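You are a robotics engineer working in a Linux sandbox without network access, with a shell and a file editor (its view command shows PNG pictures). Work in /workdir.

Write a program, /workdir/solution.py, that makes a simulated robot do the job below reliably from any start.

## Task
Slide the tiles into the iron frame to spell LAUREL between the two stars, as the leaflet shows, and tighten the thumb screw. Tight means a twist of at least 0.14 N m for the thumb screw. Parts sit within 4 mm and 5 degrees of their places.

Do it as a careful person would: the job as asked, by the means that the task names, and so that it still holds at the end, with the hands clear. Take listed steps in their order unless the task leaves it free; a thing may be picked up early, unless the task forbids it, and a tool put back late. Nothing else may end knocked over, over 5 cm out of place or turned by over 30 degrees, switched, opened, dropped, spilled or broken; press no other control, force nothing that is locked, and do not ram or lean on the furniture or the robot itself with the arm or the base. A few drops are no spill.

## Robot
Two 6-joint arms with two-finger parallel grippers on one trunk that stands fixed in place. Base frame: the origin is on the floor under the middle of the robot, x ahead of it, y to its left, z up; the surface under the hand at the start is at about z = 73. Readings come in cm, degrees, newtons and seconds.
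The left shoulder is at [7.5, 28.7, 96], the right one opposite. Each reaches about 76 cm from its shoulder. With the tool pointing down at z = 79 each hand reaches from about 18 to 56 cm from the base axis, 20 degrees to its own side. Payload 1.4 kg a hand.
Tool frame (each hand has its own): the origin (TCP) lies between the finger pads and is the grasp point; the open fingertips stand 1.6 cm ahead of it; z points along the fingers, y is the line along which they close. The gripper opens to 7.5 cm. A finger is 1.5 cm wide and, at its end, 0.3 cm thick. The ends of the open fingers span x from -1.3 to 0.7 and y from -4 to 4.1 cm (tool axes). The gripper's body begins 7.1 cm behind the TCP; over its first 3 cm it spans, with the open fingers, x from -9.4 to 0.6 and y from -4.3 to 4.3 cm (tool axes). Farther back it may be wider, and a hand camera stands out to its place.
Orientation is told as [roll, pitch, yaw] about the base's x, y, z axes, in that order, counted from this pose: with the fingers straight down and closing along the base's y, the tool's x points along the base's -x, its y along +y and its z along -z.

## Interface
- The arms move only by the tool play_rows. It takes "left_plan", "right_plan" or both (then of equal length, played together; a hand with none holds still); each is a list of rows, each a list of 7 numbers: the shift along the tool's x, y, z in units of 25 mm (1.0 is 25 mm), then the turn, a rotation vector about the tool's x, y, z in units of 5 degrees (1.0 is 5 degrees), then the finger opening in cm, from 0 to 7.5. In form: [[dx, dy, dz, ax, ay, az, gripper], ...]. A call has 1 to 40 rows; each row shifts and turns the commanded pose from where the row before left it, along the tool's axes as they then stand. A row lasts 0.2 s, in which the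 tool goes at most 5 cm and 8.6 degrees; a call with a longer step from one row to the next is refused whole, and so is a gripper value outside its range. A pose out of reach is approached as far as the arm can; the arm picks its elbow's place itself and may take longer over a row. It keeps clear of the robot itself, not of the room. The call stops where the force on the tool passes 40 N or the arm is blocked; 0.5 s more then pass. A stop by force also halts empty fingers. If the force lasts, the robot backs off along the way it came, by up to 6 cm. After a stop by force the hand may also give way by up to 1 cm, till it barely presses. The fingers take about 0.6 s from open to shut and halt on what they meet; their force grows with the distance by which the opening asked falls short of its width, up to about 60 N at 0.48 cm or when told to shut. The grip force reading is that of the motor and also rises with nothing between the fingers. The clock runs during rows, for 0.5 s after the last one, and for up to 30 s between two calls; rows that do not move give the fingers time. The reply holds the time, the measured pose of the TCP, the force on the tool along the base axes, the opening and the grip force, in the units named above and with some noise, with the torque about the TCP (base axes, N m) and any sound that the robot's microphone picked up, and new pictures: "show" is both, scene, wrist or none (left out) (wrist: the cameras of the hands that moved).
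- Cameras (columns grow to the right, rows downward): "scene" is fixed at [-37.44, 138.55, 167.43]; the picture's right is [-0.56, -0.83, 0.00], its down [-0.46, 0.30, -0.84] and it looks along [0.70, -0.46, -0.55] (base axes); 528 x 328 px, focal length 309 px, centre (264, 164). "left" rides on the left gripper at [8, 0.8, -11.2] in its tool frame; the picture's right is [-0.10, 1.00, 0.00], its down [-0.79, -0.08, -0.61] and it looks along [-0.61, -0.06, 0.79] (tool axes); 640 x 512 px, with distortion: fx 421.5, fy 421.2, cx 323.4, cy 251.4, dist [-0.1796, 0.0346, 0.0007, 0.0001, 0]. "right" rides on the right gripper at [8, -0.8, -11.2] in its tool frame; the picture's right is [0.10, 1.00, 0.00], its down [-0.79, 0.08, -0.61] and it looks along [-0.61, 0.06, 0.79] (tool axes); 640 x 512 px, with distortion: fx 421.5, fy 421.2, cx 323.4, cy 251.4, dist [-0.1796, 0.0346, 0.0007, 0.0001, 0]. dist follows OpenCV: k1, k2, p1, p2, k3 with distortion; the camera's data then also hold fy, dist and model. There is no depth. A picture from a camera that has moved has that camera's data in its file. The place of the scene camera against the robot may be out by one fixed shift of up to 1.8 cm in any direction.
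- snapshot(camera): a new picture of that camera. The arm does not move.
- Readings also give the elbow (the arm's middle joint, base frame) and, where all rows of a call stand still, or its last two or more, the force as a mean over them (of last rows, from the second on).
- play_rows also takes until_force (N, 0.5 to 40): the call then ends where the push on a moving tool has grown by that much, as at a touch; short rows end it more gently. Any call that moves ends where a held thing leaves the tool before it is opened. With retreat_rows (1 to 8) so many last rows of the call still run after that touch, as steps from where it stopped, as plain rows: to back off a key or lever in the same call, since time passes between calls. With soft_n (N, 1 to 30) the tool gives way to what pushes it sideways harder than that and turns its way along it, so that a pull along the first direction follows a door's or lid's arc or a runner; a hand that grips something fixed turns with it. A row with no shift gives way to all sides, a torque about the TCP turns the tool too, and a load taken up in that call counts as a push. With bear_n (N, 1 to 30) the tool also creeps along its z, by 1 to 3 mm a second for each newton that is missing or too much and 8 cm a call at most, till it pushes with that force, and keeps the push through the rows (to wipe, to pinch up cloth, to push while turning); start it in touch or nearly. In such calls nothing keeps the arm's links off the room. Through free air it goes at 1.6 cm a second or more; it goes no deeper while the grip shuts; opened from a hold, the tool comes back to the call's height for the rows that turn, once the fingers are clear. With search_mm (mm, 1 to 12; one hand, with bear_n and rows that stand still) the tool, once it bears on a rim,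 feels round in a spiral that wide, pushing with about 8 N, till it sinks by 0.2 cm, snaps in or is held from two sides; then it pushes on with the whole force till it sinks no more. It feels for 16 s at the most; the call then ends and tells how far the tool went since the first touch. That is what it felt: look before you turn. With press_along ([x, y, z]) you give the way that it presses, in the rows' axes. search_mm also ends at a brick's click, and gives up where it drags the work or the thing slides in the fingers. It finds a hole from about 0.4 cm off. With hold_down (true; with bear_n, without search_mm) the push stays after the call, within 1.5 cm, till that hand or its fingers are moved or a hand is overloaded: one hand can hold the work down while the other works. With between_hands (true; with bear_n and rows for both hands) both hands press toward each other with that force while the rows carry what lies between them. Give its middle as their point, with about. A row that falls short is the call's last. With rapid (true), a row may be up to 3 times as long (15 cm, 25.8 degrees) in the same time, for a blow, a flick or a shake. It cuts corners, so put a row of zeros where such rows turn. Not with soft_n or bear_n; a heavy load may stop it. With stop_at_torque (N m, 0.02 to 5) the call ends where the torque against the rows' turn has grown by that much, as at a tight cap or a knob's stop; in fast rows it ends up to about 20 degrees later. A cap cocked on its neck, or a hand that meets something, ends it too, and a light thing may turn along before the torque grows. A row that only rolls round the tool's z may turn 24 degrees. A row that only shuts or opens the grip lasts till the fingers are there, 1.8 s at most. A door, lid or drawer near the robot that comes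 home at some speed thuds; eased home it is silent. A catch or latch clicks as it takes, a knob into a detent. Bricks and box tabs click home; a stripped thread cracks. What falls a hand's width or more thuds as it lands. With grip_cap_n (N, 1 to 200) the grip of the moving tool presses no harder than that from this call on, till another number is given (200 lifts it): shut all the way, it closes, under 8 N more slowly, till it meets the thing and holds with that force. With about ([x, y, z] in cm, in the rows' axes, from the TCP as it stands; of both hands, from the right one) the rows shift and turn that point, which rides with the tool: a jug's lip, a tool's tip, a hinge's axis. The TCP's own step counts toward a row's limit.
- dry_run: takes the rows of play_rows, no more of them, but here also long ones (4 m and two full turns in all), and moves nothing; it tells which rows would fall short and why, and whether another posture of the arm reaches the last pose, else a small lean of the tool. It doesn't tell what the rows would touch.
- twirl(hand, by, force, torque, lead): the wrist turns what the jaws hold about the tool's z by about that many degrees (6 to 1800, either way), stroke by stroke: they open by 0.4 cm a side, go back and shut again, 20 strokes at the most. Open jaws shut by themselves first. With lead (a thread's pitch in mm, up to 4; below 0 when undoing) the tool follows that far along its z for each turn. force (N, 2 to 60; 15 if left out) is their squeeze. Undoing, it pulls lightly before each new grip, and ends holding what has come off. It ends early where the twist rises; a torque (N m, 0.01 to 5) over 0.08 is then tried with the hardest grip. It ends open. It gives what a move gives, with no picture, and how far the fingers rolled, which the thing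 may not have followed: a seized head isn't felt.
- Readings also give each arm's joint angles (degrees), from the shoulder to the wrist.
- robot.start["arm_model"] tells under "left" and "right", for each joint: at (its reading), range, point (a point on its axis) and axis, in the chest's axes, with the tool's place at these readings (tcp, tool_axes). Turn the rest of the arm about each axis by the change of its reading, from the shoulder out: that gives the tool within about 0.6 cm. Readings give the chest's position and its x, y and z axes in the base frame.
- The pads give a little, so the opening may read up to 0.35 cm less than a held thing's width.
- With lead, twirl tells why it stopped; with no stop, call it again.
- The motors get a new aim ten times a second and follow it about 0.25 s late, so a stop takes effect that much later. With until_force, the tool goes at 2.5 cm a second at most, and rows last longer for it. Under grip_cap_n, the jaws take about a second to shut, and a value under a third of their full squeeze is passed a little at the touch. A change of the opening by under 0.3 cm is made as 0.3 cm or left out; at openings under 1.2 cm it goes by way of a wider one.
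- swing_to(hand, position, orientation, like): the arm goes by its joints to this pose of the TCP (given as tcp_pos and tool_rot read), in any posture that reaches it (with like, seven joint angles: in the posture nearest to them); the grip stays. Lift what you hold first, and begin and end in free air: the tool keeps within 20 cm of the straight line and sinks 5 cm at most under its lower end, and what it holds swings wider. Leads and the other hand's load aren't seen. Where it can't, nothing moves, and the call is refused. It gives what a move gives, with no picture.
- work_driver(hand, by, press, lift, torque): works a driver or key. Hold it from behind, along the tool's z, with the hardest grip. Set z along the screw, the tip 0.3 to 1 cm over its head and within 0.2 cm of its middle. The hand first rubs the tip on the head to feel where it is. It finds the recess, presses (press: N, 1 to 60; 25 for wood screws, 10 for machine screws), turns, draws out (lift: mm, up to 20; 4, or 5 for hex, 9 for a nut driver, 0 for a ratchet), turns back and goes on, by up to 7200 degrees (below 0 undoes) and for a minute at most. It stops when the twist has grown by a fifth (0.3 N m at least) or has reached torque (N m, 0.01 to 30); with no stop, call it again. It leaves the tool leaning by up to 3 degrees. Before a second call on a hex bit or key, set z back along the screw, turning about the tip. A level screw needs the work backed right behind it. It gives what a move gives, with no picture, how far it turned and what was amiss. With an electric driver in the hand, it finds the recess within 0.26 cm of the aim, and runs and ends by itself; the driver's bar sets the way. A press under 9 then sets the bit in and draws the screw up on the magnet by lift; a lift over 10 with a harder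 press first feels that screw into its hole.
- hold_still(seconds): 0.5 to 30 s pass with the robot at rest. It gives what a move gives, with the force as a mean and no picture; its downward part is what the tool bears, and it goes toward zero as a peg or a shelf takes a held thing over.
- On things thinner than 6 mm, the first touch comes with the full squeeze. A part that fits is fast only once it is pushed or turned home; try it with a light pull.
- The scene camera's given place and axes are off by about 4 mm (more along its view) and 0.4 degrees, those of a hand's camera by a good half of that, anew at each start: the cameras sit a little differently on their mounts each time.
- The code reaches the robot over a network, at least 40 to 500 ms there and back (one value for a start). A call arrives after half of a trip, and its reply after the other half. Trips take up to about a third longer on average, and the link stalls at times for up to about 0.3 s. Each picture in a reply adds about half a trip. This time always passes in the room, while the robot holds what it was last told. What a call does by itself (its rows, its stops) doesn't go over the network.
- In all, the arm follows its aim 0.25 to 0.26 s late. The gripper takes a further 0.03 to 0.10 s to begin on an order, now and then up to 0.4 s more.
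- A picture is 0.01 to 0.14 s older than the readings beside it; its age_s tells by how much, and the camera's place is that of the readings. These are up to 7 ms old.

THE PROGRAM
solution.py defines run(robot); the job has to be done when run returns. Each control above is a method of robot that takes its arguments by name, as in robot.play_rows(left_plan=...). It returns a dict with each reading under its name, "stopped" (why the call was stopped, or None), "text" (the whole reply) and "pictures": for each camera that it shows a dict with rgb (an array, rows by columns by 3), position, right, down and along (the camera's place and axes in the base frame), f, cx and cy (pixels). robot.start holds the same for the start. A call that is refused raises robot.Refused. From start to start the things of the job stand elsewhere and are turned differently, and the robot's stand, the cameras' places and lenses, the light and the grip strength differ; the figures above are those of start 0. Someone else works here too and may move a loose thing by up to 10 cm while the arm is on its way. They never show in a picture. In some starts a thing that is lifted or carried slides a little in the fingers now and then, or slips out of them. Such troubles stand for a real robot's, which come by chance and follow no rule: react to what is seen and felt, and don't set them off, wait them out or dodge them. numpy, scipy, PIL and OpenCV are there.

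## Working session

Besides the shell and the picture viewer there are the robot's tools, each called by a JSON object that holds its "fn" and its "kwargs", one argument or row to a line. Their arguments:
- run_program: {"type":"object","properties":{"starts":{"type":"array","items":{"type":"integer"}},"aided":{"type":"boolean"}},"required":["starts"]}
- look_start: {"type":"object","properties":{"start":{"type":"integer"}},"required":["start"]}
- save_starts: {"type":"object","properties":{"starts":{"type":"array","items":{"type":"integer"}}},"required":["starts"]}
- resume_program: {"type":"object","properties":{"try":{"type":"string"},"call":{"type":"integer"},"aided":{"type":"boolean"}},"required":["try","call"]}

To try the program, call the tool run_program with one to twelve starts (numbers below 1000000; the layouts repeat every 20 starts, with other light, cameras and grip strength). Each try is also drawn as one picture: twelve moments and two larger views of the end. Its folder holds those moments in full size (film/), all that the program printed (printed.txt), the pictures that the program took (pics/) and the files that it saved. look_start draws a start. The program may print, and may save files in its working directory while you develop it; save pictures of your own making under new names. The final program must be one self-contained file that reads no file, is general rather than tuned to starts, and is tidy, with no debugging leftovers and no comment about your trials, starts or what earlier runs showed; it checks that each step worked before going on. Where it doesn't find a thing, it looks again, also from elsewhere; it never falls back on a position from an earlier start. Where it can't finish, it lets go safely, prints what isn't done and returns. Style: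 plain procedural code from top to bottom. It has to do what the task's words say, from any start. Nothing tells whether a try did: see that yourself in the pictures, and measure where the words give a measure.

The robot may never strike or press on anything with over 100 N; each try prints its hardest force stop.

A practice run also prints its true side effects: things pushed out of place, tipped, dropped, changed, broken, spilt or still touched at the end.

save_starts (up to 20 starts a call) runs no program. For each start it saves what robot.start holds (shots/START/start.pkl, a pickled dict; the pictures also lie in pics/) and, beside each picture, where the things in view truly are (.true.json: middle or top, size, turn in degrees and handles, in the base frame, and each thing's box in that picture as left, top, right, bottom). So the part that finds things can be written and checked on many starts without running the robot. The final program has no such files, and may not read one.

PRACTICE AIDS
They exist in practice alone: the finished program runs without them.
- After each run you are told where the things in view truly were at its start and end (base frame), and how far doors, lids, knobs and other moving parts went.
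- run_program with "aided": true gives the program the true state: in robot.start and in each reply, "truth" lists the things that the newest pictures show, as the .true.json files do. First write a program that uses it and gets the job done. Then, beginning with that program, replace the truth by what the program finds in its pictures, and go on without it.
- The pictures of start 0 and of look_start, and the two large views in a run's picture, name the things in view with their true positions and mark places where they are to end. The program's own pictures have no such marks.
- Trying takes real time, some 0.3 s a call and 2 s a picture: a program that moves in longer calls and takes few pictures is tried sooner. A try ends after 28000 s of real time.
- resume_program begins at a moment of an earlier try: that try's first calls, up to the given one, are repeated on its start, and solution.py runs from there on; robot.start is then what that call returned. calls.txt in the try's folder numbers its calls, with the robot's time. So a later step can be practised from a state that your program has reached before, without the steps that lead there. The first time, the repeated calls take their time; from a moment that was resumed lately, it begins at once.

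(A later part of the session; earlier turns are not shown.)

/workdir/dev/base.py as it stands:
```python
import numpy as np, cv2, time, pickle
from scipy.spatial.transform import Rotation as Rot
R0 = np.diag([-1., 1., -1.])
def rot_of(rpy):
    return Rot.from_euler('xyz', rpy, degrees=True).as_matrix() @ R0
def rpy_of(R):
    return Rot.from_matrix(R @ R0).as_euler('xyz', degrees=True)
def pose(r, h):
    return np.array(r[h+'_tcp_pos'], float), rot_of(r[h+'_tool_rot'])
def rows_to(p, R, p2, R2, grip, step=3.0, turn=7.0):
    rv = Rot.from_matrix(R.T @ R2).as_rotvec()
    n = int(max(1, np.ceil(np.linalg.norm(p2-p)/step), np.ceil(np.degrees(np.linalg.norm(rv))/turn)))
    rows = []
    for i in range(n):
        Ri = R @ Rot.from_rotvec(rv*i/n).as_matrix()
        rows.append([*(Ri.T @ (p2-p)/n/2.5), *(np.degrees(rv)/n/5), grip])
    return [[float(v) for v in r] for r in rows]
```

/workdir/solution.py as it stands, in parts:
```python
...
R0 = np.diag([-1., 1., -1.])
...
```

View /tmp/a.png

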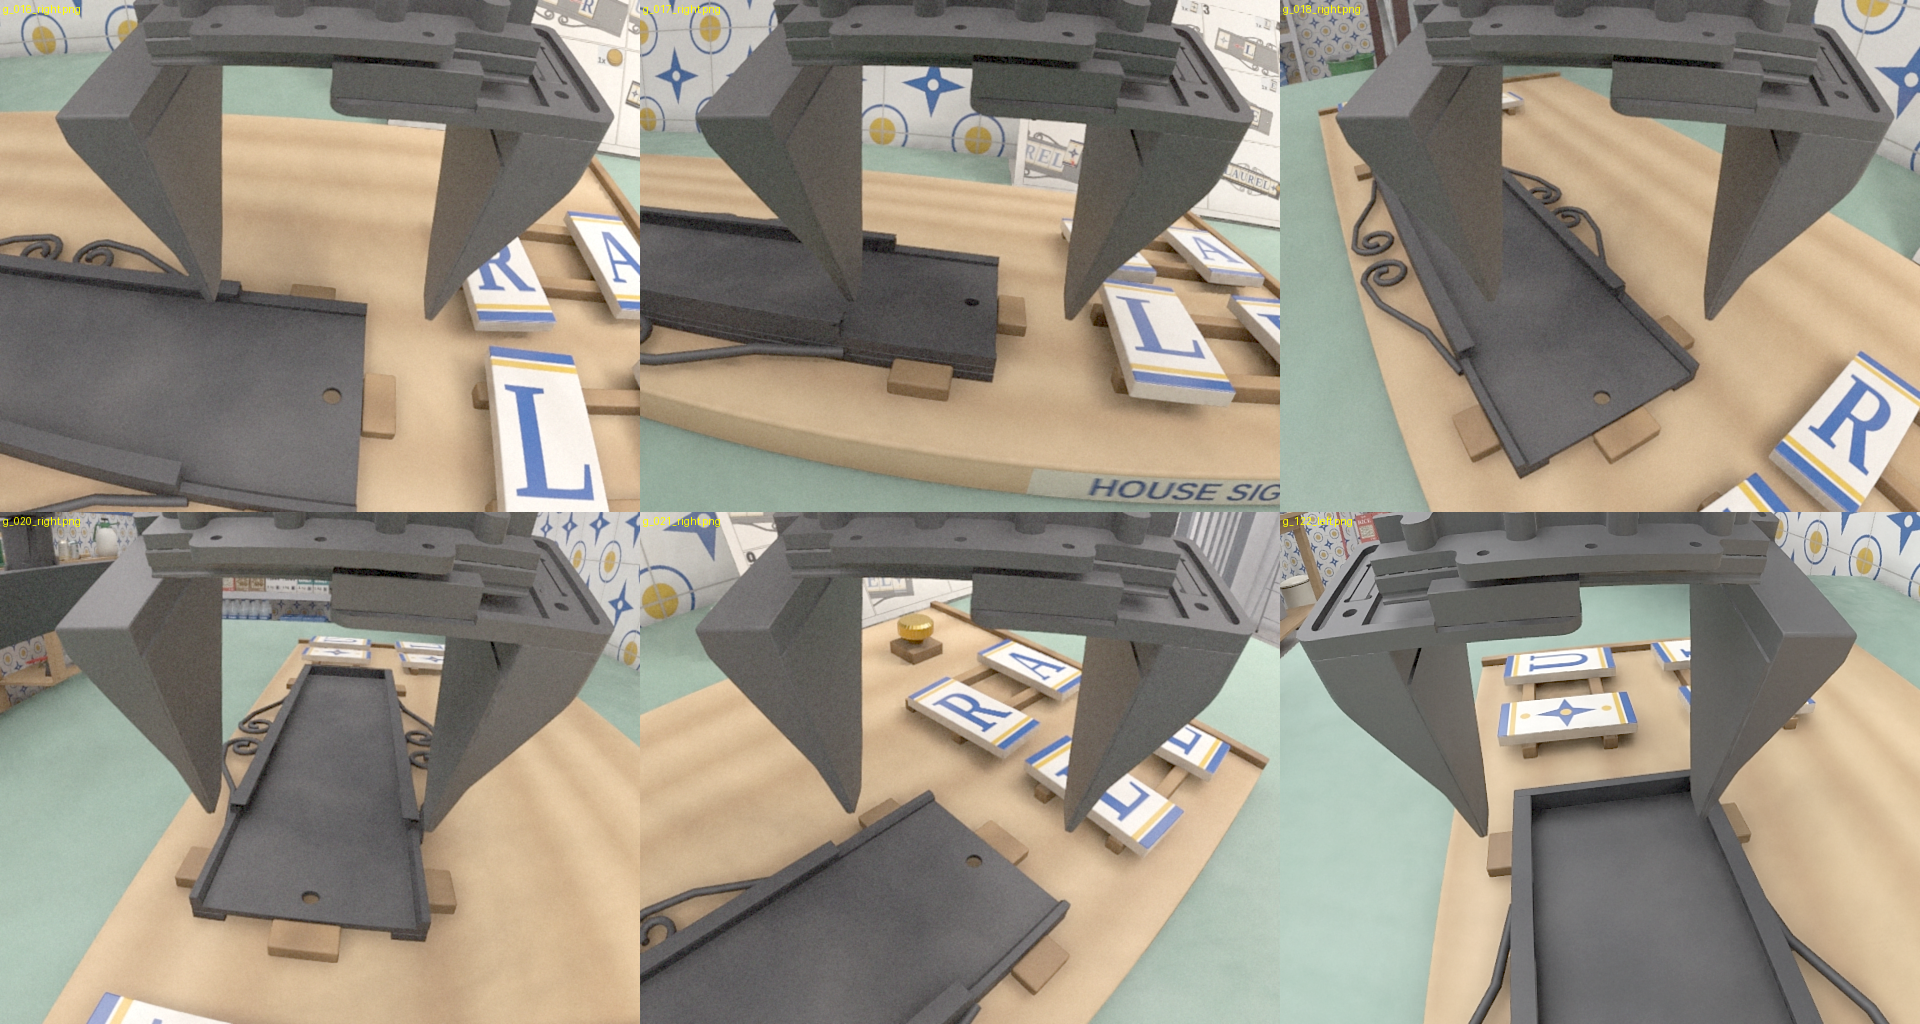

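```bash
cd /workdir; cat > dev/zoom.py <<'EOF'
import sys, numpy as np, cv2
def zoom(f, x0,y0,x1,y1, s, gamma=0.5, grid=20, rot=True):
    """coordinates are those of the picture turned by 180 degrees"""
    im=cv2.imread(f) if isinstance(f,str) else f
    if rot: im=im[::-1,::-1]
    c=(im[y0:y1,x0:x1]/255.)**gamma*255
    c=cv2.resize(c.astype(np.uint8),None,fx=s,fy=s,interpolation=cv2.INTER_CUBIC)
    if grid:
        for x in range((x0//grid+1)*grid,x1,grid):
            X=int((x-x0+.5)*s); cv2.line(c,(X,0),(X,8),(0,0,255),1); cv2.putText(c,str(x),(X-12,20),0,0.4,(0,0,255),1)
            for y in range((y0//grid+1)*grid,y1,grid):
                cv2.circle(c,(X,int((y-y0+.5)*s)),1,(0,0,255),-1)
        for y in range((y0//grid+1)*grid,y1,grid):
            Y=int((y-y0+.5)*s); cv2.putText(c,str(y),(0,Y+4),0,0.4,(0,0,255),1)
    return c
def stack(ims,cols):
    h=max(i.shape[0] for i in ims); w=max(i.shape[1] for i in ims)
    W=np.zeros((h*((len(ims)+cols-1)//cols),w*cols,3),np.uint8)
    for k,i in enumerate(ims): W[h*(k//cols):h*(k//cols)+i.shape[0],w*(k%cols):w*(k%cols)+i.shape[1]]=i
    return W
EOF
cat > /tmp/t.py <<'EOF'
import sys; sys.path.insert(0,'/workdir/dev')
from zoom import *
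d='/workdir/runs/003_start0/pics/'
cv2.imwrite('/tmp/a.png',stack([zoom(d+'020_right.png',170,260,470,460,3.2),zoom(d+'018_right.png',150,270,450,490,3.2),zoom(d+'017_right.png',140,210,440,420,3.2),zoom(d+'021_right.png',150,260,450,510,3.2)],2))
EOF
python3 /tmp/t.py
```

```text
(no output)
```

View /tmp/a.png

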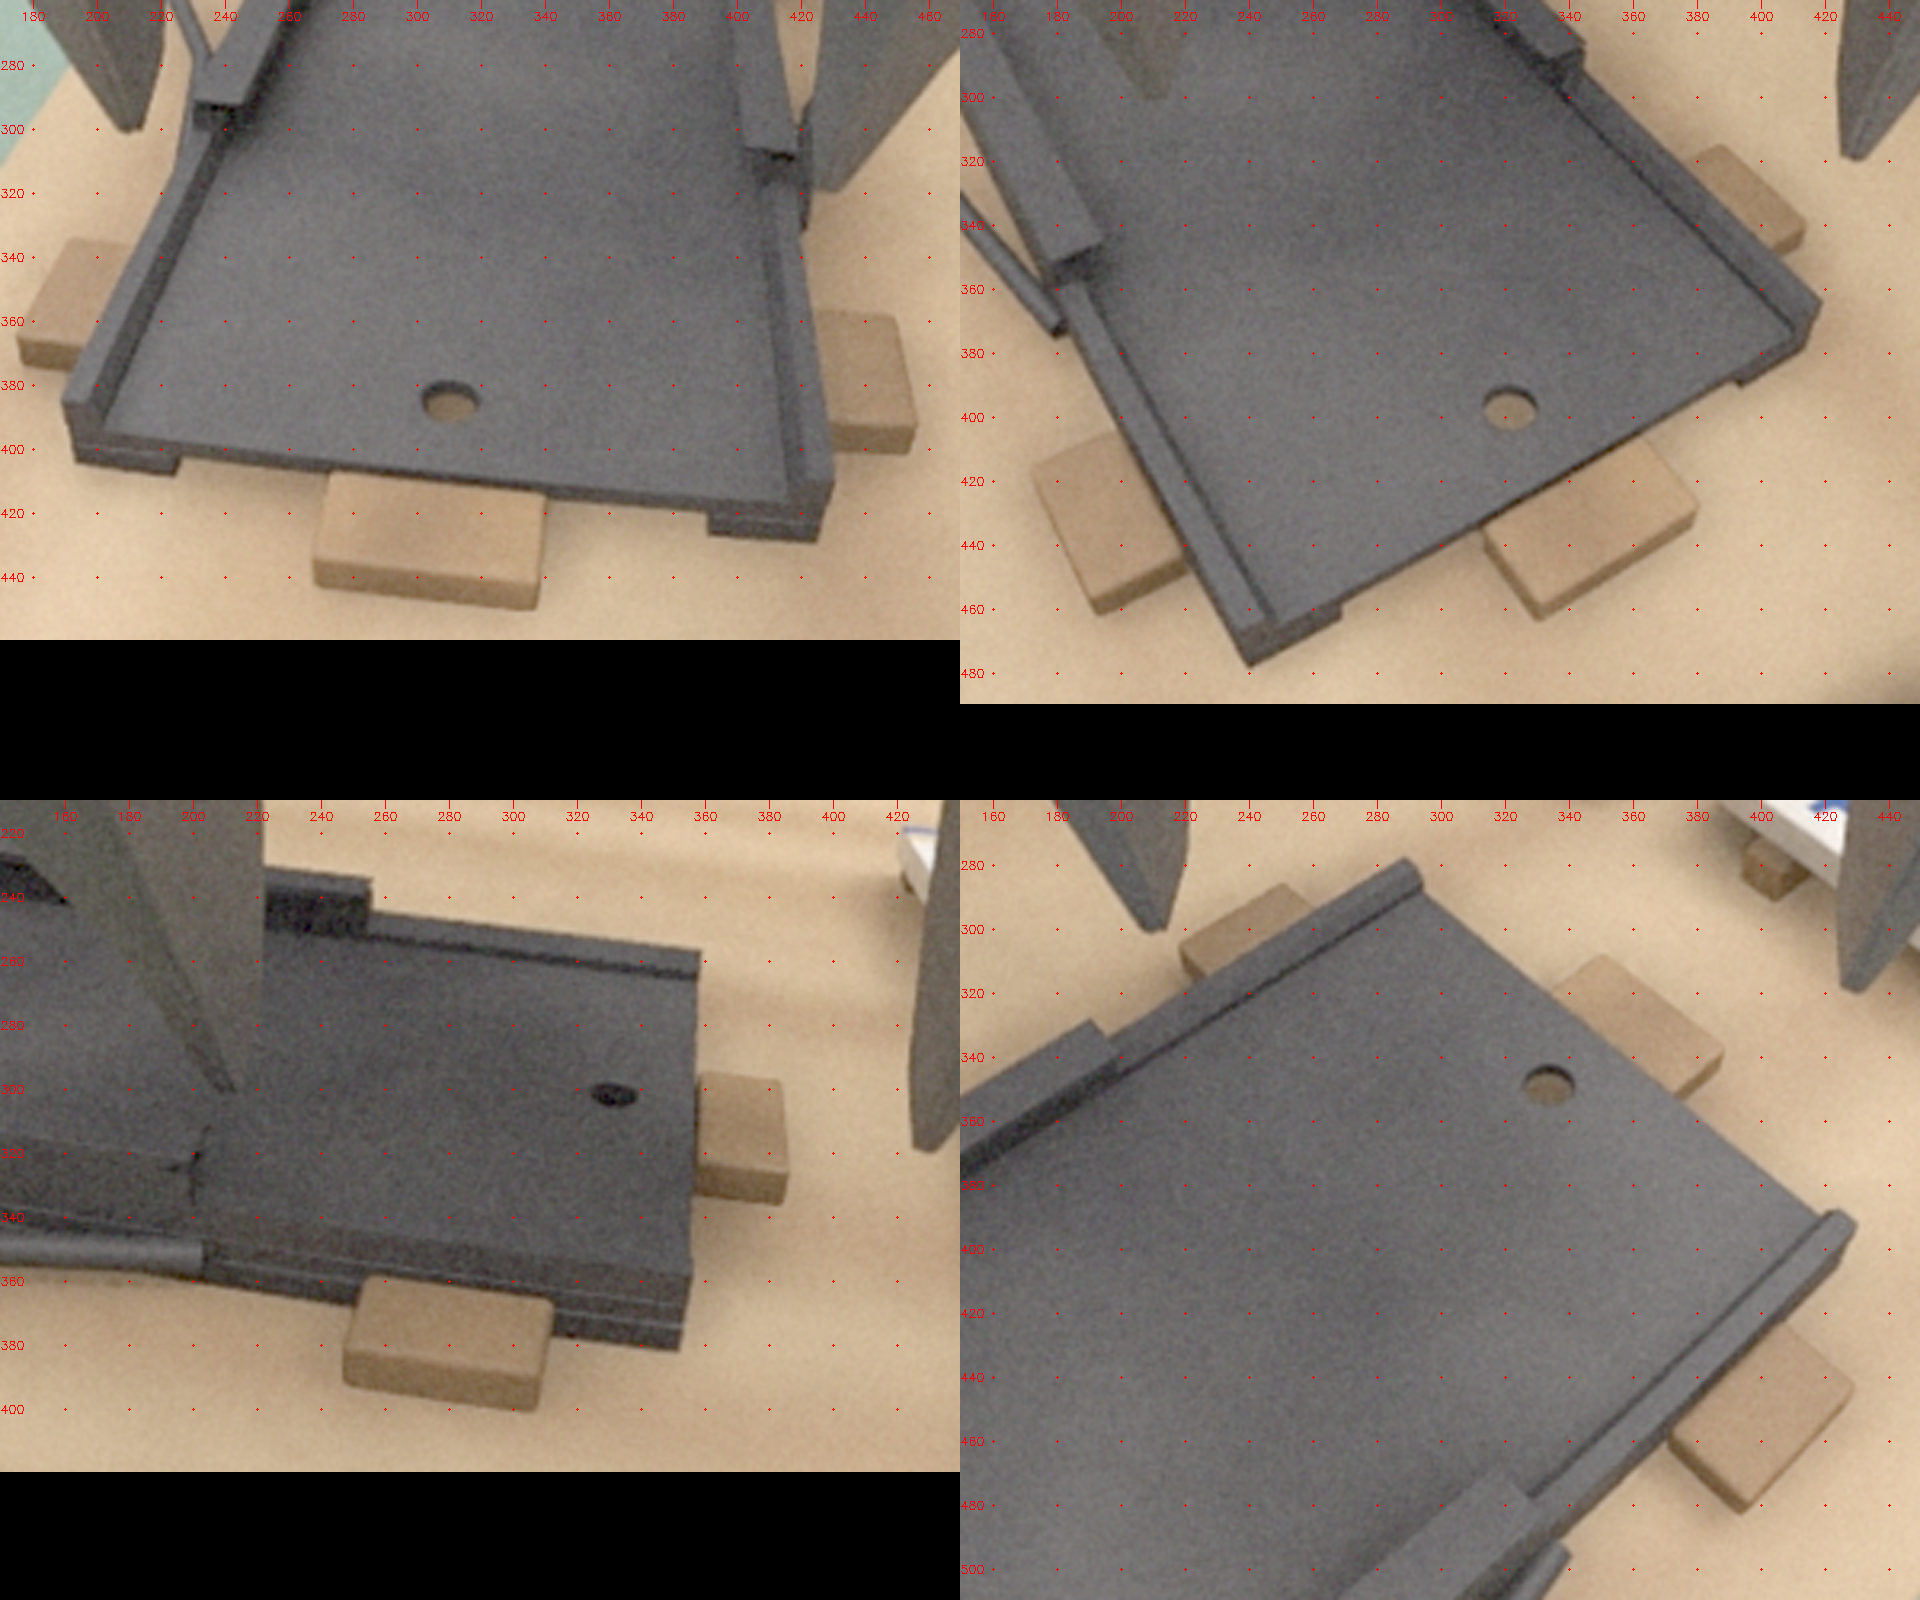

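```bash
cd /workdir; cat > dev/cam.py <<'EOF'
import json, numpy as np, cv2
from scipy.spatial.transform import Rotation as Rot
def load(path):
    c=json.load(open(path+'.json')); c['rgb']=cv2.imread(path+'.png')[:,:,::-1].copy(); return c
def campose(c):
    R=np.array([c['right'],c['down'],c['along']],float).T
    u,s,vt=np.linalg.svd(R); return np.array(c['position'],float),u@vt
def proj_c(c,X):
    X=np.atleast_2d(X); x=X[:,0]/X[:,2]; y=X[:,1]/X[:,2]
    k1,k2,p1,p2,k3=c.get('dist',[0]*5); r2=x*x+y*y; g=1+k1*r2+k2*r2*r2+k3*r2**3
    return np.stack([c['f']*(x*g+2*p1*x*y+p2*(r2+2*x*x))+c['cx'],c.get('fy',c['f'])*(y*g+p1*(r2+2*y*y)+2*p2*x*y)+c['cy']],1)
EOF
cat > /tmp/ba.py <<'EOF'
import sys; sys.path.insert(0,'/workdir/dev')
from cam import *
from scipy.optimize import least_squares
np.set_printoptions(precision=2,suppress=True,linewidth=150)
d='/workdir/runs/003_start0/pics/'
V={'020':(170,260,0,0),'018':(150,270,960,0),'017':(140,210,0,800),'021':(150,260,960,800)}
O={'020':[(62,402,'-w,e,zw'),(834,481,'w,e,zw'),(75,463,'-w,e,zb'),(817,542,'w,e,zb'),(177,475,'-wr,e,zb'),(708,534,'wr,e,zb'),(103,431,'-wi,e,zf'),(787,503,'wi,e,zf'),(450,401,'0,vh,zf'),(420,399,'-rh,vh,zf'),(481,403,'rh,vh,zf'),(193,99,'-w,vl,zt'),(247,103,'-wl,vl,zt'),(743,147,'wl,vl,zt'),(795,151,'w,vl,zt'),
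 (330,471,'-bw,b0,zk'),(546,494,'bw,b0,zk'),(312,559,'-bw,b1,zk'),(539,583,'bw,b1,zk'),(315,586,'-bw,b1,zb'),(536,610,'bw,b1,zb'),(15,335,'-s1,c0,zk'),(68,237,'-s1,c1,zk'),(918,422,'s1,c0,zk'),(896,315,'s1,c1,zk'),(20,366,'-s1,c0,zb'),(912,454,'s1,c0,zb')],
'018':[(1232,634,'-w,e,zw'),(1250,667,'-w,e,zb'),(1824,302,'w,e,zw'),(1806,346,'w,e,zb'),(1742,387,'wr,e,zb'),(1341,617,'-wr,e,zb'),(1510,407,'0,vh,zf'),(1055,259,'-w,vl,zt'),(1103,241,'-wl,vl,zt'),(1585,42,'w,vl,zt'),(1278,622,'-wi,e,zf'),(1797,331,'wi,e,zf'),
 (1482,534,'-bw,b0,zk'),(1645,436,'bw,b0,zk'),(1534,603,'-bw,b1,zk'),(1699,502,'bw,b1,zk'),(1539,622,'-bw,b1,zb'),(1031,466,'-s1,c1,zk'),(1094,599,'-s1,c0,zk'),(1720,143,'s1,c1,zk'),(1806,218,'s1,c0,zk')],
'017':[(702,951,'w,e,zw'),(693,1276,'-w,e,zw'),(681,1352,'-w,e,zb'),(614,1095,'0,vh,zf'),(373,879,'w,vl,zt'),(697,977,'wi,e,zf'),(782,1078,'bw,b1,zk'),(789,1172,'-bw,b1,zk'),(784,1205,'-bw,b1,zb'),(343,1345,'-s1,c1,zk'),(544,1372,'-s1,c0,zk'),(345,1385,'-s1,c1,zb'),(538,1412,'-s1,c0,zb')],
'021':[(1405,857,'w,e,zw'),(1858,1224,'-w,e,zw'),(1549,1086,'0,vh,zf'),(1091,1019,'w,vl,zt'),(1424,891,'wi,e,zf'),(1602,953,'bw,b1,zk'),(1724,1052,'-bw,b1,zk'),(1854,1384,'-s1,c0,zk'),(1747,1503,'-s1,c1,zk'),(1283,883,'s1,c0,zk'),(1179,944,'s1,c1,zk'),(1533,1496,'-w,vl,zt'),(1500,1470,'-wl,vl,zt')]}
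P=dict(w=4.15,zw=75.6,wr=3,wi=3.85,zf=75.2,vh=-14.1,rh=.32,vl=-9.7,zt=76.2,wl=3.5,bw=1.2,b0=-15.25,b1=-16.4,zk=75.1,s1=5.4,c0=-14,c1=-12)
names=list(P); cams={k:load(d+k+'_right') for k in V}
def res(x,verbose=False):
    env=dict(zip(names,x)); env.update(e=-15.2,zb=74.5); out=[]
    for i,k in enumerate(V):
        c=cams[k]; p,R=campose(c); dx=x[len(names)+6*i:][:6]
        p=p+dx[:3]; R=Rot.from_rotvec(dx[3:]).as_matrix()@R
        X=np.array([eval(o[2],env.copy()) for o in O[k]])+[46.9,6,0]
        uv=np.array([[639-(V[k][0]+(o[0]-V[k][2])/3.2-.5),511-(V[k][1]+(o[1]-V[k][3])/3.2-.5)] for o in O[k]])
        r=proj_c(c,(X-p)@R)-uv; out+=list(r.ravel()); out+=list(dx[:3]/0.5)
        if verbose: print(k,dx[:3],np.degrees(dx[3:]),np.abs(r).max(1))
    return np.array(out)
s=least_squares(res,np.r_[list(P.values()),np.zeros(24)],loss='soft_l1')
res(s.x,True); print({k:round(v,3) for k,v in zip(names,s.x.tolist())})
EOF
python3 /tmp/ba.py
```

```text
020 [ 0.23 -0.14  0.03] [-1.48  0.06  1.18] [0.36 0.1  0.25 0.06 0.65 0.35 0.15 0.7  0.29 0.47 0.19 0.12 2.11 0.97 0.49 0.8  0.77 1.07 0.59 0.9  0.27 0.24 0.39 0.9  0.9  0.22 1.23]
018 [ 0.33 -0.29  0.09] [-1.28  1.02  1.53] [2.71 0.21 0.66 0.26 0.21 0.63 0.33 0.84 0.06 0.16 1.27 1.12 1.86 0.83 1.06 0.25 1.39 0.14 0.84 1.03 1.02]
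017 [ 0.07 -0.38 -0.06] [-1.59  0.97  0.89] [0.3  0.3  0.59 0.43 0.52 1.77 0.43 0.26 0.32 0.69 0.77 0.37 0.16]
021 [ 0.03  0.11 -0.14] [-1.34  0.92  1.26] [0.59 1.1  0.57 0.21 0.15 0.35 0.69 0.4  0.53 0.44 0.48 5.76 1.47]
{'w': 4.199, 'zw': 75.503, 'wr': 3.0, 'wi': 3.783, 'zf': 75.122, 'vh': -14.129, 'rh': 0.35, 'vl': -9.843, 'zt': 76.047, 'wl': 3.508, 'bw': 1.177, 'b0': -15.297, 'b1': -16.417, 'zk': 75.004, 's1': 5.427, 'c0': -13.797, 'c1': -11.845}
```

```bash
cd /workdir; cat > /tmp/t.py <<'EOF'
import sys; sys.path.insert(0,'/workdir/dev')
from base import *; from kin import *
import re
np.set_printoptions(precision=2,suppress=True,linewidth=170)
s=pickle.load(open('/workdir/shots/0/start.pkl','rb')); M=s['arm_model']['right']
log=pickle.load(open('/workdir/runs/003_start0/log.pkl','rb'))
lines=open('/workdir/runs/003_start0/printed.txt').read().splitlines()
p,R=pose(s,'right'); prev=log[0]; 
for k,(l,r) in enumerate(zip(lines,log)):
    if k==0: continue
    if k>=100: break
    if l.startswith('want'):
        a=re.findall(r'\[[^\]]*\]',l); pp,RR=pose(prev,'right'); rows=rows_to(pp,RR,np.array(eval(a[0]),float),rot_of(eval(a[1])),7.5)
    else: rows=[eval(re.findall(r'\[[^\]]*\]',l)[0])]
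    for w in rows:
        p=p+R@np.array(w[:3])*2.5; R=R@Rot.from_rotvec(np.radians(np.array(w[3:6])*5)).as_matrix()
    q=np.array(r['right_joint angles'])[JI]; q0=np.array(prev['right_joint angles'])[JI]
    qc,e=ik(M,p,R,q)
    if l.startswith('want') or k%3==0: print(k,l[:4],'cmd-q',qc-q,'moved',q-q0,'dp',p-pose(r,'right')[0])
    prev=r
EOF
python3 /tmp/t.py
```

```text
1 want cmd-q [ 0.39  0.37  0.41 -0.7   0.5   0.5 ] moved [ 23.1   1.3  -2.5 -43.4  -6.8  25.3] dp [ 0.15  0.22 -0.37]
2 want cmd-q [0.14 0.35 0.19 0.09 0.2  0.32] moved [  5.   28.1 -37.5   8.7   3.9   3.7] dp [-0.08  0.09 -0.53]
3 want cmd-q [ 0.05  0.32  0.93 -0.63  0.25  0.03] moved [  5.9   5.5   6.2 -11.1   4.    4.5] dp [-0.18 -0.03 -0.86]
4 want cmd-q [ 0.08  1.13 -0.72 -0.05 -0.22 -0.04] moved [-16.1   2.9  -4.2   2.3 -10.6 -11.8] dp [ 0.26  0.13 -0.68]
5 want cmd-q [-0.01  0.89 -0.92  0.47  0.35  0.22] moved [22.9  4.8  1.3  8.  12.8 17.4] dp [ 0.11 -0.1  -0.34]
6 want cmd-q [ 0.17  0.86 -0.68  0.72 -0.26 -0.4 ] moved [  0.3  15.8 -18.9   2.4  -3.4  -7.2] dp [-0.21  0.15 -0.56]
7 want cmd-q [ 0.18 -0.44  0.11  0.45  0.11  0.02] moved [  2.1 -11.6  32.3 -24.5   0.1   0.6] dp [-0.12  0.14  0.31]
8 want cmd-q [ 0.24  0.96 -0.07  0.15  0.46  0.19] moved [  4.5   0.2 -17.6  31.4   4.6  14. ] dp [-0.28  0.05 -0.83]
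9 want cmd-q [ 0.27 -0.83  0.04  0.16 -0.4   0.28] moved [ 2.2 -8.  19.3  1.3 -1.2  3.1] dp [-0.01  0.34  0.54]
10 want cmd-q [ 0.35  0.76 -0.63  0.16  0.19  0.38] moved [  7.9   2.9 -10.5   5.4   0.    7.8] dp [-0.    0.27 -0.27]
11 want cmd-q [ 0.37  1.21 -1.18  0.65  0.53  0.35] moved [  1.1  10.5 -10.8   0.8   0.3   1.1] dp [-0.05  0.14 -0.47]
12 want cmd-q [ 0.36 -0.45 -0.15 -0.14  0.4   0.28] moved [  7.2 -21.   44.4 -38.   12.4   3.8] dp [0.16 0.29 0.43]
13 want cmd-q [-0.14  0.71 -0.58  0.36 -0.35 -0.2 ] moved [ -4.8   9.9 -27.1  25.8 -21.2 -50.3] dp [-0.   -0.01 -0.35]
14 want cmd-q [-0.04  0.03  0.13 -0.25 -0.31 -0.21] moved [ -3.8  -0.1   3.1   1.5 -17.7 -42.3] dp [0.01 0.05 0.01]
15 want cmd-q [ 0.12  0.79 -0.56  0.28  0.4   0.3 ] moved [  1.5   4.8 -11.3  14.5  31.4 138.7] dp [ 0.03 -0.03 -0.35]
16 want cmd-q [ 0.44  0.73 -0.35 -0.18 -0.14 -0.2 ] moved [  0.7   1.3  -1.5  -5.5  -3.8 -48.4] dp [-0.14  0.34 -0.46]
18 step cmd-q [ 0.44  0.73 -0.35 -0.18 -0.14 -0.2 ] moved [0. 0. 0. 0. 0. 0.] dp [-0.14  0.33 -0.46]
21 step cmd-q [ 0.44  0.75 -0.58 -0.07 -0.13 -0.1 ] moved [0. 0. 0. 0. 0. 0.] dp [-0.09  0.37 -0.37]
24 step cmd-q [ 0.4   0.65 -0.45  0.12 -0.1  -0.05] moved [0. 0. 0. 0. 0. 0.] dp [-0.15  0.32 -0.31]
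27 step cmd-q [ 0.45  0.74 -0.51  0.1  -0.08  0.11] moved [0. 0. 0. 0. 0. 0.] dp [-0.19  0.39 -0.33]
30 step cmd-q [ 0.41  0.74 -0.57  0.28 -0.06  0.26] moved [ 0.1  0.1 -0.2  0.   0.   0. ] dp [-0.19  0.35 -0.3 ]
33 step cmd-q [ 0.36  0.67 -0.46  0.22 -0.07  0.21] moved [0. 0. 0. 0. 0. 0.] dp [-0.19  0.29 -0.31]
36 step cmd-q [ 0.3   0.48 -0.1   0.05 -0.09  0.06] moved [-0.1  0.   0.   0.   0.   0. ] dp [-0.21  0.17 -0.31]
39 step cmd-q [ 0.15  0.3   0.25 -0.12 -0.11 -0.1 ] moved [0. 0. 0. 0. 0. 0.] dp [-0.22  0.05 -0.3 ]
42 step cmd-q [ 0.09  0.11  0.3  -0.2  -0.13 -0.25] moved [0. 0. 0. 0. 0. 0.] dp [-0.13  0.   -0.2 ]
45 step cmd-q [ 0.15 -0.36  0.56 -0.48 -0.13 -0.19] moved [ 0.   0.   0.1 -0.1  0.   0. ] dp [-0.12  0.14  0.06]
48 step cmd-q [ 0.22 -0.88  0.13 -0.33 -0.1  -0.02] moved [ 0.  -0.1  0.5 -0.3  0.   0. ] dp [0.13 0.3  0.57]
51 step cmd-q [ 0.29 -0.86  0.26 -0.35 -0.08  0.15] moved [ 0.  -0.3  0.7 -0.3  0.   0. ] dp [0.09 0.36 0.56]
54 step cmd-q [ 0.35 -0.76 -0.03 -0.26 -0.07  0.2 ] moved [0.  0.1 0.  0.  0.  0. ] dp [0.13 0.45 0.56]
57 step cmd-q [ 0.28 -0.17 -0.06 -0.04 -0.09  0.03] moved [ 0.   0.  -0.7  0.2  0.   0. ] dp [-0.05  0.24  0.14]
60 step cmd-q [ 0.21  0.42 -0.58  0.27 -0.12 -0.14] moved [ 0.   0.  -0.1  0.   0.   0. ] dp [ 0.    0.2  -0.06]
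63 step cmd-q [ 0.14  0.53 -0.26  0.12 -0.14 -0.3 ] moved [-0.1  0.1 -0.3  0.2  0.   0. ] dp [-0.14  0.03 -0.33]
66 step cmd-q [ 0.17  0.19 -0.22  0.23 -0.14 -0.17] moved [0.  0.  0.  0.1 0.  0. ] dp [-0.12  0.07 -0.08]
69 step cmd-q [ 0.1  -0.15 -0.18  0.24 -0.13 -0.14] moved [0.1 0.1 0.  0.  0.  0. ] dp [-0.03  0.11  0.16]
72 step cmd-q [ 0.24 -0.39 -0.15  0.25 -0.13 -0.11] moved [0. 0. 0. 0. 0. 0.] dp [0.   0.22 0.4 ]
75 step cmd-q [ 0.13 -0.27 -0.13 -0.09 -0.13 -0.12] moved [0. 0. 0. 0. 0. 0.] dp [0.08 0.22 0.32]
78 step cmd-q [ 0.09  0.07 -0.07 -0.29 -0.13 -0.15] moved [ 0.   0.   0.  -0.1  0.   0. ] dp [0.08 0.18 0.03]
81 step cmd-q [ 0.16  0.31 -0.01 -0.4  -0.14 -0.18] moved [ 0.   0.   0.  -0.2  0.   0. ] dp [ 0.01  0.14 -0.26]
84 step cmd-q [ 0.1   0.49  0.12 -0.31 -0.05  0.26] moved [ 0.   0.   0.  -0.2  0.   0. ] dp [-0.12  0.07 -0.42]
87 step cmd-q [-0.02  0.34  0.2  -0.15 -0.16  0.64] moved [ 0.   0.   0.   0.   0.1 -0.1] dp [-0.13  0.04 -0.33]
90 step cmd-q [ 0.04  0.29  0.09 -0.1  -0.07 -0.2 ] moved [0. 0. 0. 0. 0. 0.] dp [-0.12 -0.01 -0.26]
93 step cmd-q [ 0.16  0.43 -0.47  0.23 -0.05 -0.28] moved [-0.1 -0.1  0.2 -0.2  0.  -0.3] dp [-0.04  0.09 -0.14]
96 want cmd-q [ 0.29 -1.15  0.03 -0.23 -0.26 -0.19] moved [-0.1 -1.2 -5.1  7.2 -0.2 -0.6] dp [0.18 0.4  0.89]
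97 want cmd-q [ 0.3  -1.15  0.76 -0.64 -0.32  0.22] moved [ 0.1 -1.6 -0.2  0.1 -0.2 -0.4] dp [-0.07  0.35  0.59]
98 want cmd-q [ 0.25 -0.93  0.65 -0.31 -0.25  0.49] moved [ 0.1 -0.2  0.8 -0.6 -0.1  0.2] dp [-0.16  0.27  0.46]
99 want cmd-q [-0.07 -0.61  0.18  0.04 -0.4  -0.28] moved [-20.9 -24.8  16.9  17.   -4.8 -19.8] dp [-0.12  0.02  0.29]
```

```bash
cd /workdir; cat > dev/motion0.py <<'EOF'
import numpy as np, cv2, time, pickle
from scipy.spatial.transform import Rotation
JOINTS = [0, 1, 3, 4, 5, 6]
DOWN = np.diag([-1.0, 1.0, -1.0])
def turn(v): return cv2.Rodrigues(np.asarray(v, float))[0]
def turn_of(R): return Rotation.from_matrix(R).as_rotvec()
def tool_axes(roll, pitch, yaw): return Rotation.from_euler('xyz', [roll, pitch, yaw], degrees=True).as_matrix() @ DOWN
def forward(arm, q):
    m = arm['model']; R, t, axes, points = np.eye(3), arm['chest'].copy(), [], []
    for angle, j in zip(q, JOINTS):
        axis, point = np.array(m['axis'][j]), np.array(m['point'][j])
        axes.append(R @ axis); points.append(R @ point + t)
        Q = turn(axis / np.linalg.norm(axis) * np.radians(angle - m['at'][j]))
        t, R = R @ (point - Q @ point) + t, R @ Q
    p = R @ m['tcp'] + t
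    axes = np.array(axes)
    return p, R @ arm['tool'], np.vstack([np.cross(axes, p - np.array(points)).T, 20 * axes.T])
def inverse(arm, p, R, q):
    for _ in range(60):
        p1, R1, J = forward(arm, q)
        e = np.r_[p - p1, 20 * turn_of(R @ R1.T)]
        if np.linalg.norm(e) < 0.003: break
        dq = np.degrees(np.linalg.solve(J.T @ J + 0.2 * np.eye(6), J.T @ e))
        q = np.clip(q + dq * min(1, 15 / np.abs(dq).max()), arm['low'], arm['high'])
    return q, np.linalg.norm(e)
def take_readings(arm, r):
    h = arm['hand']
    arm['p'], arm['R'] = np.array(r[h + '_tcp_pos']), tool_axes(*r[h + '_tool_rot'])
    arm['q'] = inverse(arm, arm['p'], arm['R'], np.array(r[h + '_joint angles'])[JOINTS])[0]
    arm['width'] = r[h + '_width']; arm['r'] = r
def new_arm(robot, hand):
    m = robot.start['arm_model'][hand]
    rng = np.array(m['range'])[JOINTS]
    arm = dict(robot=robot, hand=hand, model=m, chest=np.array([0, 0, 96.0]), low=rng[:, 0], high=rng[:, 1],
               tool=Rotation.from_matrix(np.array(m['tool_axes']).T).as_matrix(), grip=7.5,
               lag=np.outer([-1, 1], [0.2, 0.9, 0.45, 0.35, 0.3, 0.3]))
    take_readings(arm, robot.start)
    arm['cmd'] = arm['p'], arm['R']
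    return arm
LOG = []
def move(arm, p, R, speed=2.5, show='none', learn=True, nmin=3, tag=''):
    rv = turn_of(arm['R'].T @ R); p = np.array(p, float); p0, R0 = arm['p'], arm['R']
    n = int(max(nmin, np.ceil(1.5 * np.linalg.norm(p - p0) / speed) + 2, np.ceil(1.5 * np.degrees(np.linalg.norm(rv)) / 6.5) + 1))
    q = at = q0 = arm['q']; way = np.zeros(6); rows = []; cp, cR = arm['cmd']
    for k in range(1, n + 1):
        s = (1 - np.cos(np.pi * k / n)) / 2
        q, err = inverse(arm, p0 + s * (p - p0), R0 @ turn(s * rv), q)
        moved = np.abs(q - at) > 0.04
        way = np.where(moved, np.sign(q - at), way); at = np.where(moved, q, at)
        lead = np.where(way > 0, arm['lag'][1], np.where(way < 0, arm['lag'][0], arm['lag'].mean(0)))
        p1, R1, _ = forward(arm, q + lead)
        rows.append([*(cR.T @ (p1 - cp) / 2.5), *(np.degrees(turn_of(cR.T @ R1)) / 5), arm['grip']]); cp, cR = p1, R1
    rows = [[float(v) for v in w] for w in rows]
    for i in range(0, len(rows), 40):
        r = arm['robot'].play_rows(**{arm['hand'] + '_plan': rows[i:i + 40]}, show=show if i + 40 >= len(rows) else 'none')
    arm['cmd'] = cp, cR
    take_readings(arm, r)
    off = q + lead - arm['q']
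    LOG.append(dict(tag=tag, hand=arm['hand'], q0=q0, qt=q, lead=lead, q=arm['q'], way=way, dp=arm['p'] - p, n=n, r=r, p=p, err=err))
    if r['stopped'] or err > 0.05: print('STOP', tag, r['stopped'], err)
    if learn:
        for j in range(6):
            if way[j] * (arm['q'][j] - q0[j]) > 0.3:
                i = int(way[j] > 0); arm['lag'][i, j] += 0.4 * (off[j] - arm['lag'][i, j])
    return r
EOF
cat dev/motion0.py > solution.py; cat >> solution.py <<'EOF'
def run(robot):
    L, Rr = new_arm(robot, 'left'), new_arm(robot, 'right')
    c = [t for t in robot.start.get('truth', {}) ] 
    things = robot.start['truth']
    if isinstance(things, dict): things = things['things']
    cy = [t['centre'][1] for t in things if t['name'] == 'letter u tile'][0] - 28.5
    rng = np.random.default_rng(0)
    for a in (L, Rr):
        r = robot.swing_to(hand=a['hand'], position=[float(v) for v in a['p']], orientation=[0, 0, 0])
        print(r['t'], a['p'], r[a['hand'] + '_tcp_pos'], r[a['hand'] + '_tool_rot'])
        a['cmd'] = a['p'], tool_axes(0, 0, 0); take_readings(a, r)
    move(L, [30, 30, 92], tool_axes(0, 0, 0), show='wrist', tag='Lfing')
    move(L, [45, 30, 95], tool_axes(0, -15, 0), show='wrist', tag='Lsurvey')
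    move(L, [45.4, cy + 28.5, 81], tool_axes(0, -15, 0), show='wrist', tag='Lhover')
    move(L, [56.1, cy + 21.5, 81], tool_axes(0, -20, 0), show='wrist', tag='Lhover')
    move(L, [30, 30, 92], tool_axes(0, 0, 0))
    move(Rr, [45, -18, 95], tool_axes(0, -15, 0), show='wrist', tag='Rsurvey')
    move(Rr, [56.1, cy - 21.5, 81], tool_axes(0, -20, 0), show='wrist', tag='Rhover')
    move(Rr, [45.4, cy - 28.5, 81], tool_axes(0, -15, 0), show='wrist', tag='Rhover')
    base = np.array([46.9, cy - 12.5, 81]); R = tool_axes(0, -15, 0)
    move(Rr, base, R, show='wrist', tag='Rbay')
    for i in range(40):
        tgt = base + rng.uniform(-1, 1, 3) * (1.0 if i % 4 == 0 else 0.25)
        move(Rr, tgt, R, speed=1.0, tag='small', show='wrist' if i < 8 else 'none')
        if i % 4 == 0: base0 = tgt
    print(Rr['lag'])
    if cy == 6:
        move(Rr, [36, -10, 88], tool_axes(0, 0, 0))
        move(L, [36, 12, 92], tool_axes(0, -45, -90), show='wrist', tag='side')
        move(L, [36, 4, 93], tool_axes(0, -45, -90), show='wrist', tag='side')
        Rr['grip'] = 0
        move(Rr, [36, -6, 88], tool_axes(0, 0, 0))
        move(L, [36, 5, 93], tool_axes(0, -45, -90), show='wrist', tag='side')
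        move(L, [36, 15, 93], tool_axes(0, -45, -90))
    pickle.dump(LOG, open('log.pkl', 'wb'))
EOF
```

```text
(no output)
```

{"fn": "run_program", "kwargs": {
  "starts": [0,1,12],
  "aided": true
}}

```text
start 0: the program ran to its end; ended at 101 s after 57 calls; force stops 0; side effects: none; picture: runs/004_start0/film.png
truly, at the start (base frame, cm): star tile middle [56.1, 27.5, 75.6], turned -88.0 degrees; letter l tile middle [45.4, -15.5, 75.6], turned -93.0 degrees; letter a tile middle [56.1, -22.5, 75.6], turned -89.0 degrees; letter u tile middle [45.4, 34.5, 75.6], turned 88.0 degrees; letter r tile middle [56.1, -15.5, 75.6], turned -92.0 degrees; letter e tile middle [45.4, -22.5, 75.6], turned -87.0 degrees; letter l tile middle [56.1, 34.5, 75.6], turned 91.0 degrees; star tile middle [45.4, 27.5, 75.6], turned -91.0 degrees; iron frame middle [46.9, 6.0, 75.3], turned -90.0 degrees; tile work board middle [55.4, 6.0, 74.2], turned -90.0 degrees
truly, at the end (base frame, cm): star tile middle [56.1, 27.5, 75.6], turned -88.0 degrees; letter l tile middle [45.4, -15.5, 75.6], turned -93.0 degrees; letter a tile middle [56.1, -22.5, 75.6], turned -89.0 degrees; letter u tile middle [45.4, 34.5, 75.6], turned 88.0 degrees; letter r tile middle [56.1, -15.5, 75.6], turned -92.0 degrees; letter e tile middle [45.4, -22.5, 75.6], turned -87.0 degrees; letter l tile middle [56.1, 34.5, 75.6], turned 91.0 degrees; star tile middle [45.4, 27.5, 75.6], turned -91.0 degrees; thumb screw middle [64.4, -19.0, 76.1], turned -90.0 degrees; iron frame middle [46.9, 6.0, 75.3], turned -90.0 degrees; tile work board middle [55.4, 6.0, 74.2], turned -90.0 degrees
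1.3 [ 25.6    9.21 101.53] [25.61, 9.23, 101.52] [-0.3, -0.1, -0.2]
2.1 [ 26.87 -45.72  96.05] [26.89, -45.71, 96.04] [-0.3, -0.1, -0.1]
[[-0.15131941 -0.90093718 -0.09973545 -0.45152188 -0.18095392 -0.37738936]
 [ 0.27879893  0.64330963  0.43297494 -0.31873696  0.34245965  0.13205539]]

start 1: the program ran to its end; ended at 88 s after 51 calls; force stops 0; side effects: none; picture: runs/004_start1/film.png
truly, at the start (base frame, cm): star tile middle [56.1, 32.5, 75.6], turned -88.0 degrees; letter l tile middle [45.4, -10.5, 75.6], turned -93.0 degrees; letter a tile middle [56.1, -17.5, 75.6], turned -89.0 degrees; letter u tile middle [45.4, 39.5, 75.6], turned 88.0 degrees; letter r tile middle [56.1, -10.5, 75.6], turned -92.0 degrees; letter e tile middle [45.4, -17.5, 75.6], turned -87.0 degrees; letter l tile middle [56.1, 39.5, 75.6], turned 91.0 degrees; star tile middle [45.4, 32.5, 75.6], turned -91.0 degrees; iron frame middle [46.9, 11.0, 75.3], turned -90.0 degrees; tile work board middle [55.4, 11.0, 74.2], turned -90.0 degrees
truly, at the end (base frame, cm): star tile middle [56.1, 32.5, 75.6], turned -88.0 degrees; letter l tile middle [45.4, -10.5, 75.6], turned -93.0 degrees; letter a tile middle [56.1, -17.5, 75.6], turned -89.0 degrees; letter u tile middle [45.4, 39.5, 75.6], turned 88.0 degrees; letter r tile middle [56.1, -10.5, 75.6], turned -92.0 degrees; letter e tile middle [45.4, -17.5, 75.6], turned -87.0 degrees; letter l tile middle [56.1, 39.5, 75.6], turned 91.0 degrees; star tile middle [45.4, 32.5, 75.6], turned -91.0 degrees; iron frame middle [46.9, 11.0, 75.3], turned -90.0 degrees; tile work board middle [55.4, 11.0, 74.2], turned -90.0 degrees; house sign leaflet middle [83.4, -27.5, 86.3], turned -90.0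 degrees
0.8 [ 29.88  14.83 102.25] [29.89, 14.86, 102.24] [-0.2, 0.0, 0.0]
1.6 [ 28.11 -43.67  98.32] [28.06, -43.59, 98.31] [-0.2, 0.0, -0.2]
[[-0.17958627 -0.84951862 -0.55271142  0.05078139 -0.11904417 -0.147997  ]
 [ 0.21245197  0.7877647  -0.00237315  0.31161233  0.14721509  0.28746664]]

start 12: the program ran to its end; ended at 87 s after 51 calls; force stops 0; side effects: none; picture: runs/004_start12/film.png
truly, at the start (base frame, cm): star tile middle [56.1, 22.5, 75.6], turned -88.0 degrees; letter l tile middle [45.4, -20.5, 75.6], turned -93.0 degrees; letter a tile middle [56.1, -27.5, 75.6], turned -89.0 degrees; letter u tile middle [45.4, 29.5, 75.6], turned 88.0 degrees; letter r tile middle [56.1, -20.5, 75.6], turned -92.0 degrees; letter e tile middle [45.4, -27.5, 75.6], turned -87.0 degrees; letter l tile middle [56.1, 29.5, 75.6], turned 91.0 degrees; star tile middle [45.4, 22.5, 75.6], turned -91.0 degrees; thumb screw middle [64.4, -24.0, 76.1], turned -90.0 degrees
truly, at the end (base frame, cm): star tile middle [56.1, 22.5, 75.6], turned -88.0 degrees; letter l tile middle [45.4, -20.5, 75.6], turned -93.0 degrees; letter a tile middle [56.1, -27.5, 75.6], turned -89.0 degrees; letter u tile middle [45.4, 29.5, 75.6], turned 88.0 degrees; letter r tile middle [56.1, -20.5, 75.6], turned -92.0 degrees; letter e tile middle [45.4, -27.5, 75.6], turned -87.0 degrees; letter l tile middle [56.1, 29.5, 75.6], turned 91.0 degrees; star tile middle [45.4, 22.5, 75.6], turned -91.0 degrees; thumb screw middle [64.4, -24.0, 76.1], turned -90.0 degrees; iron frame middle [46.9, 1.0, 75.3], turned -90.0 degrees; tile work board middle [55.4, 1.0, 74.2], turned -90.0 degrees; house sign leaflet middle [82.9, -37.5, 86.3], turned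 -90.0 degrees
0.8 [27.15 45.2  96.14] [27.15, 45.2, 96.13] [0.2, -0.1, 0.1]
1.6 [ 25.31 -47.38  96.08] [25.27, -47.3, 96.1] [0.0, 0.1, -0.1]
[[-0.22027366 -0.7759873  -0.90056092  0.11517434 -0.1114191  -0.35172844]
 [ 0.0533105   0.86477922 -0.10378362  0.51642512  0.18994511 -0.06735144]]
```

```bash
ls /workdir/runs
```

```text
002_start0
003_start0
004_start0
004_start1
004_start12
```

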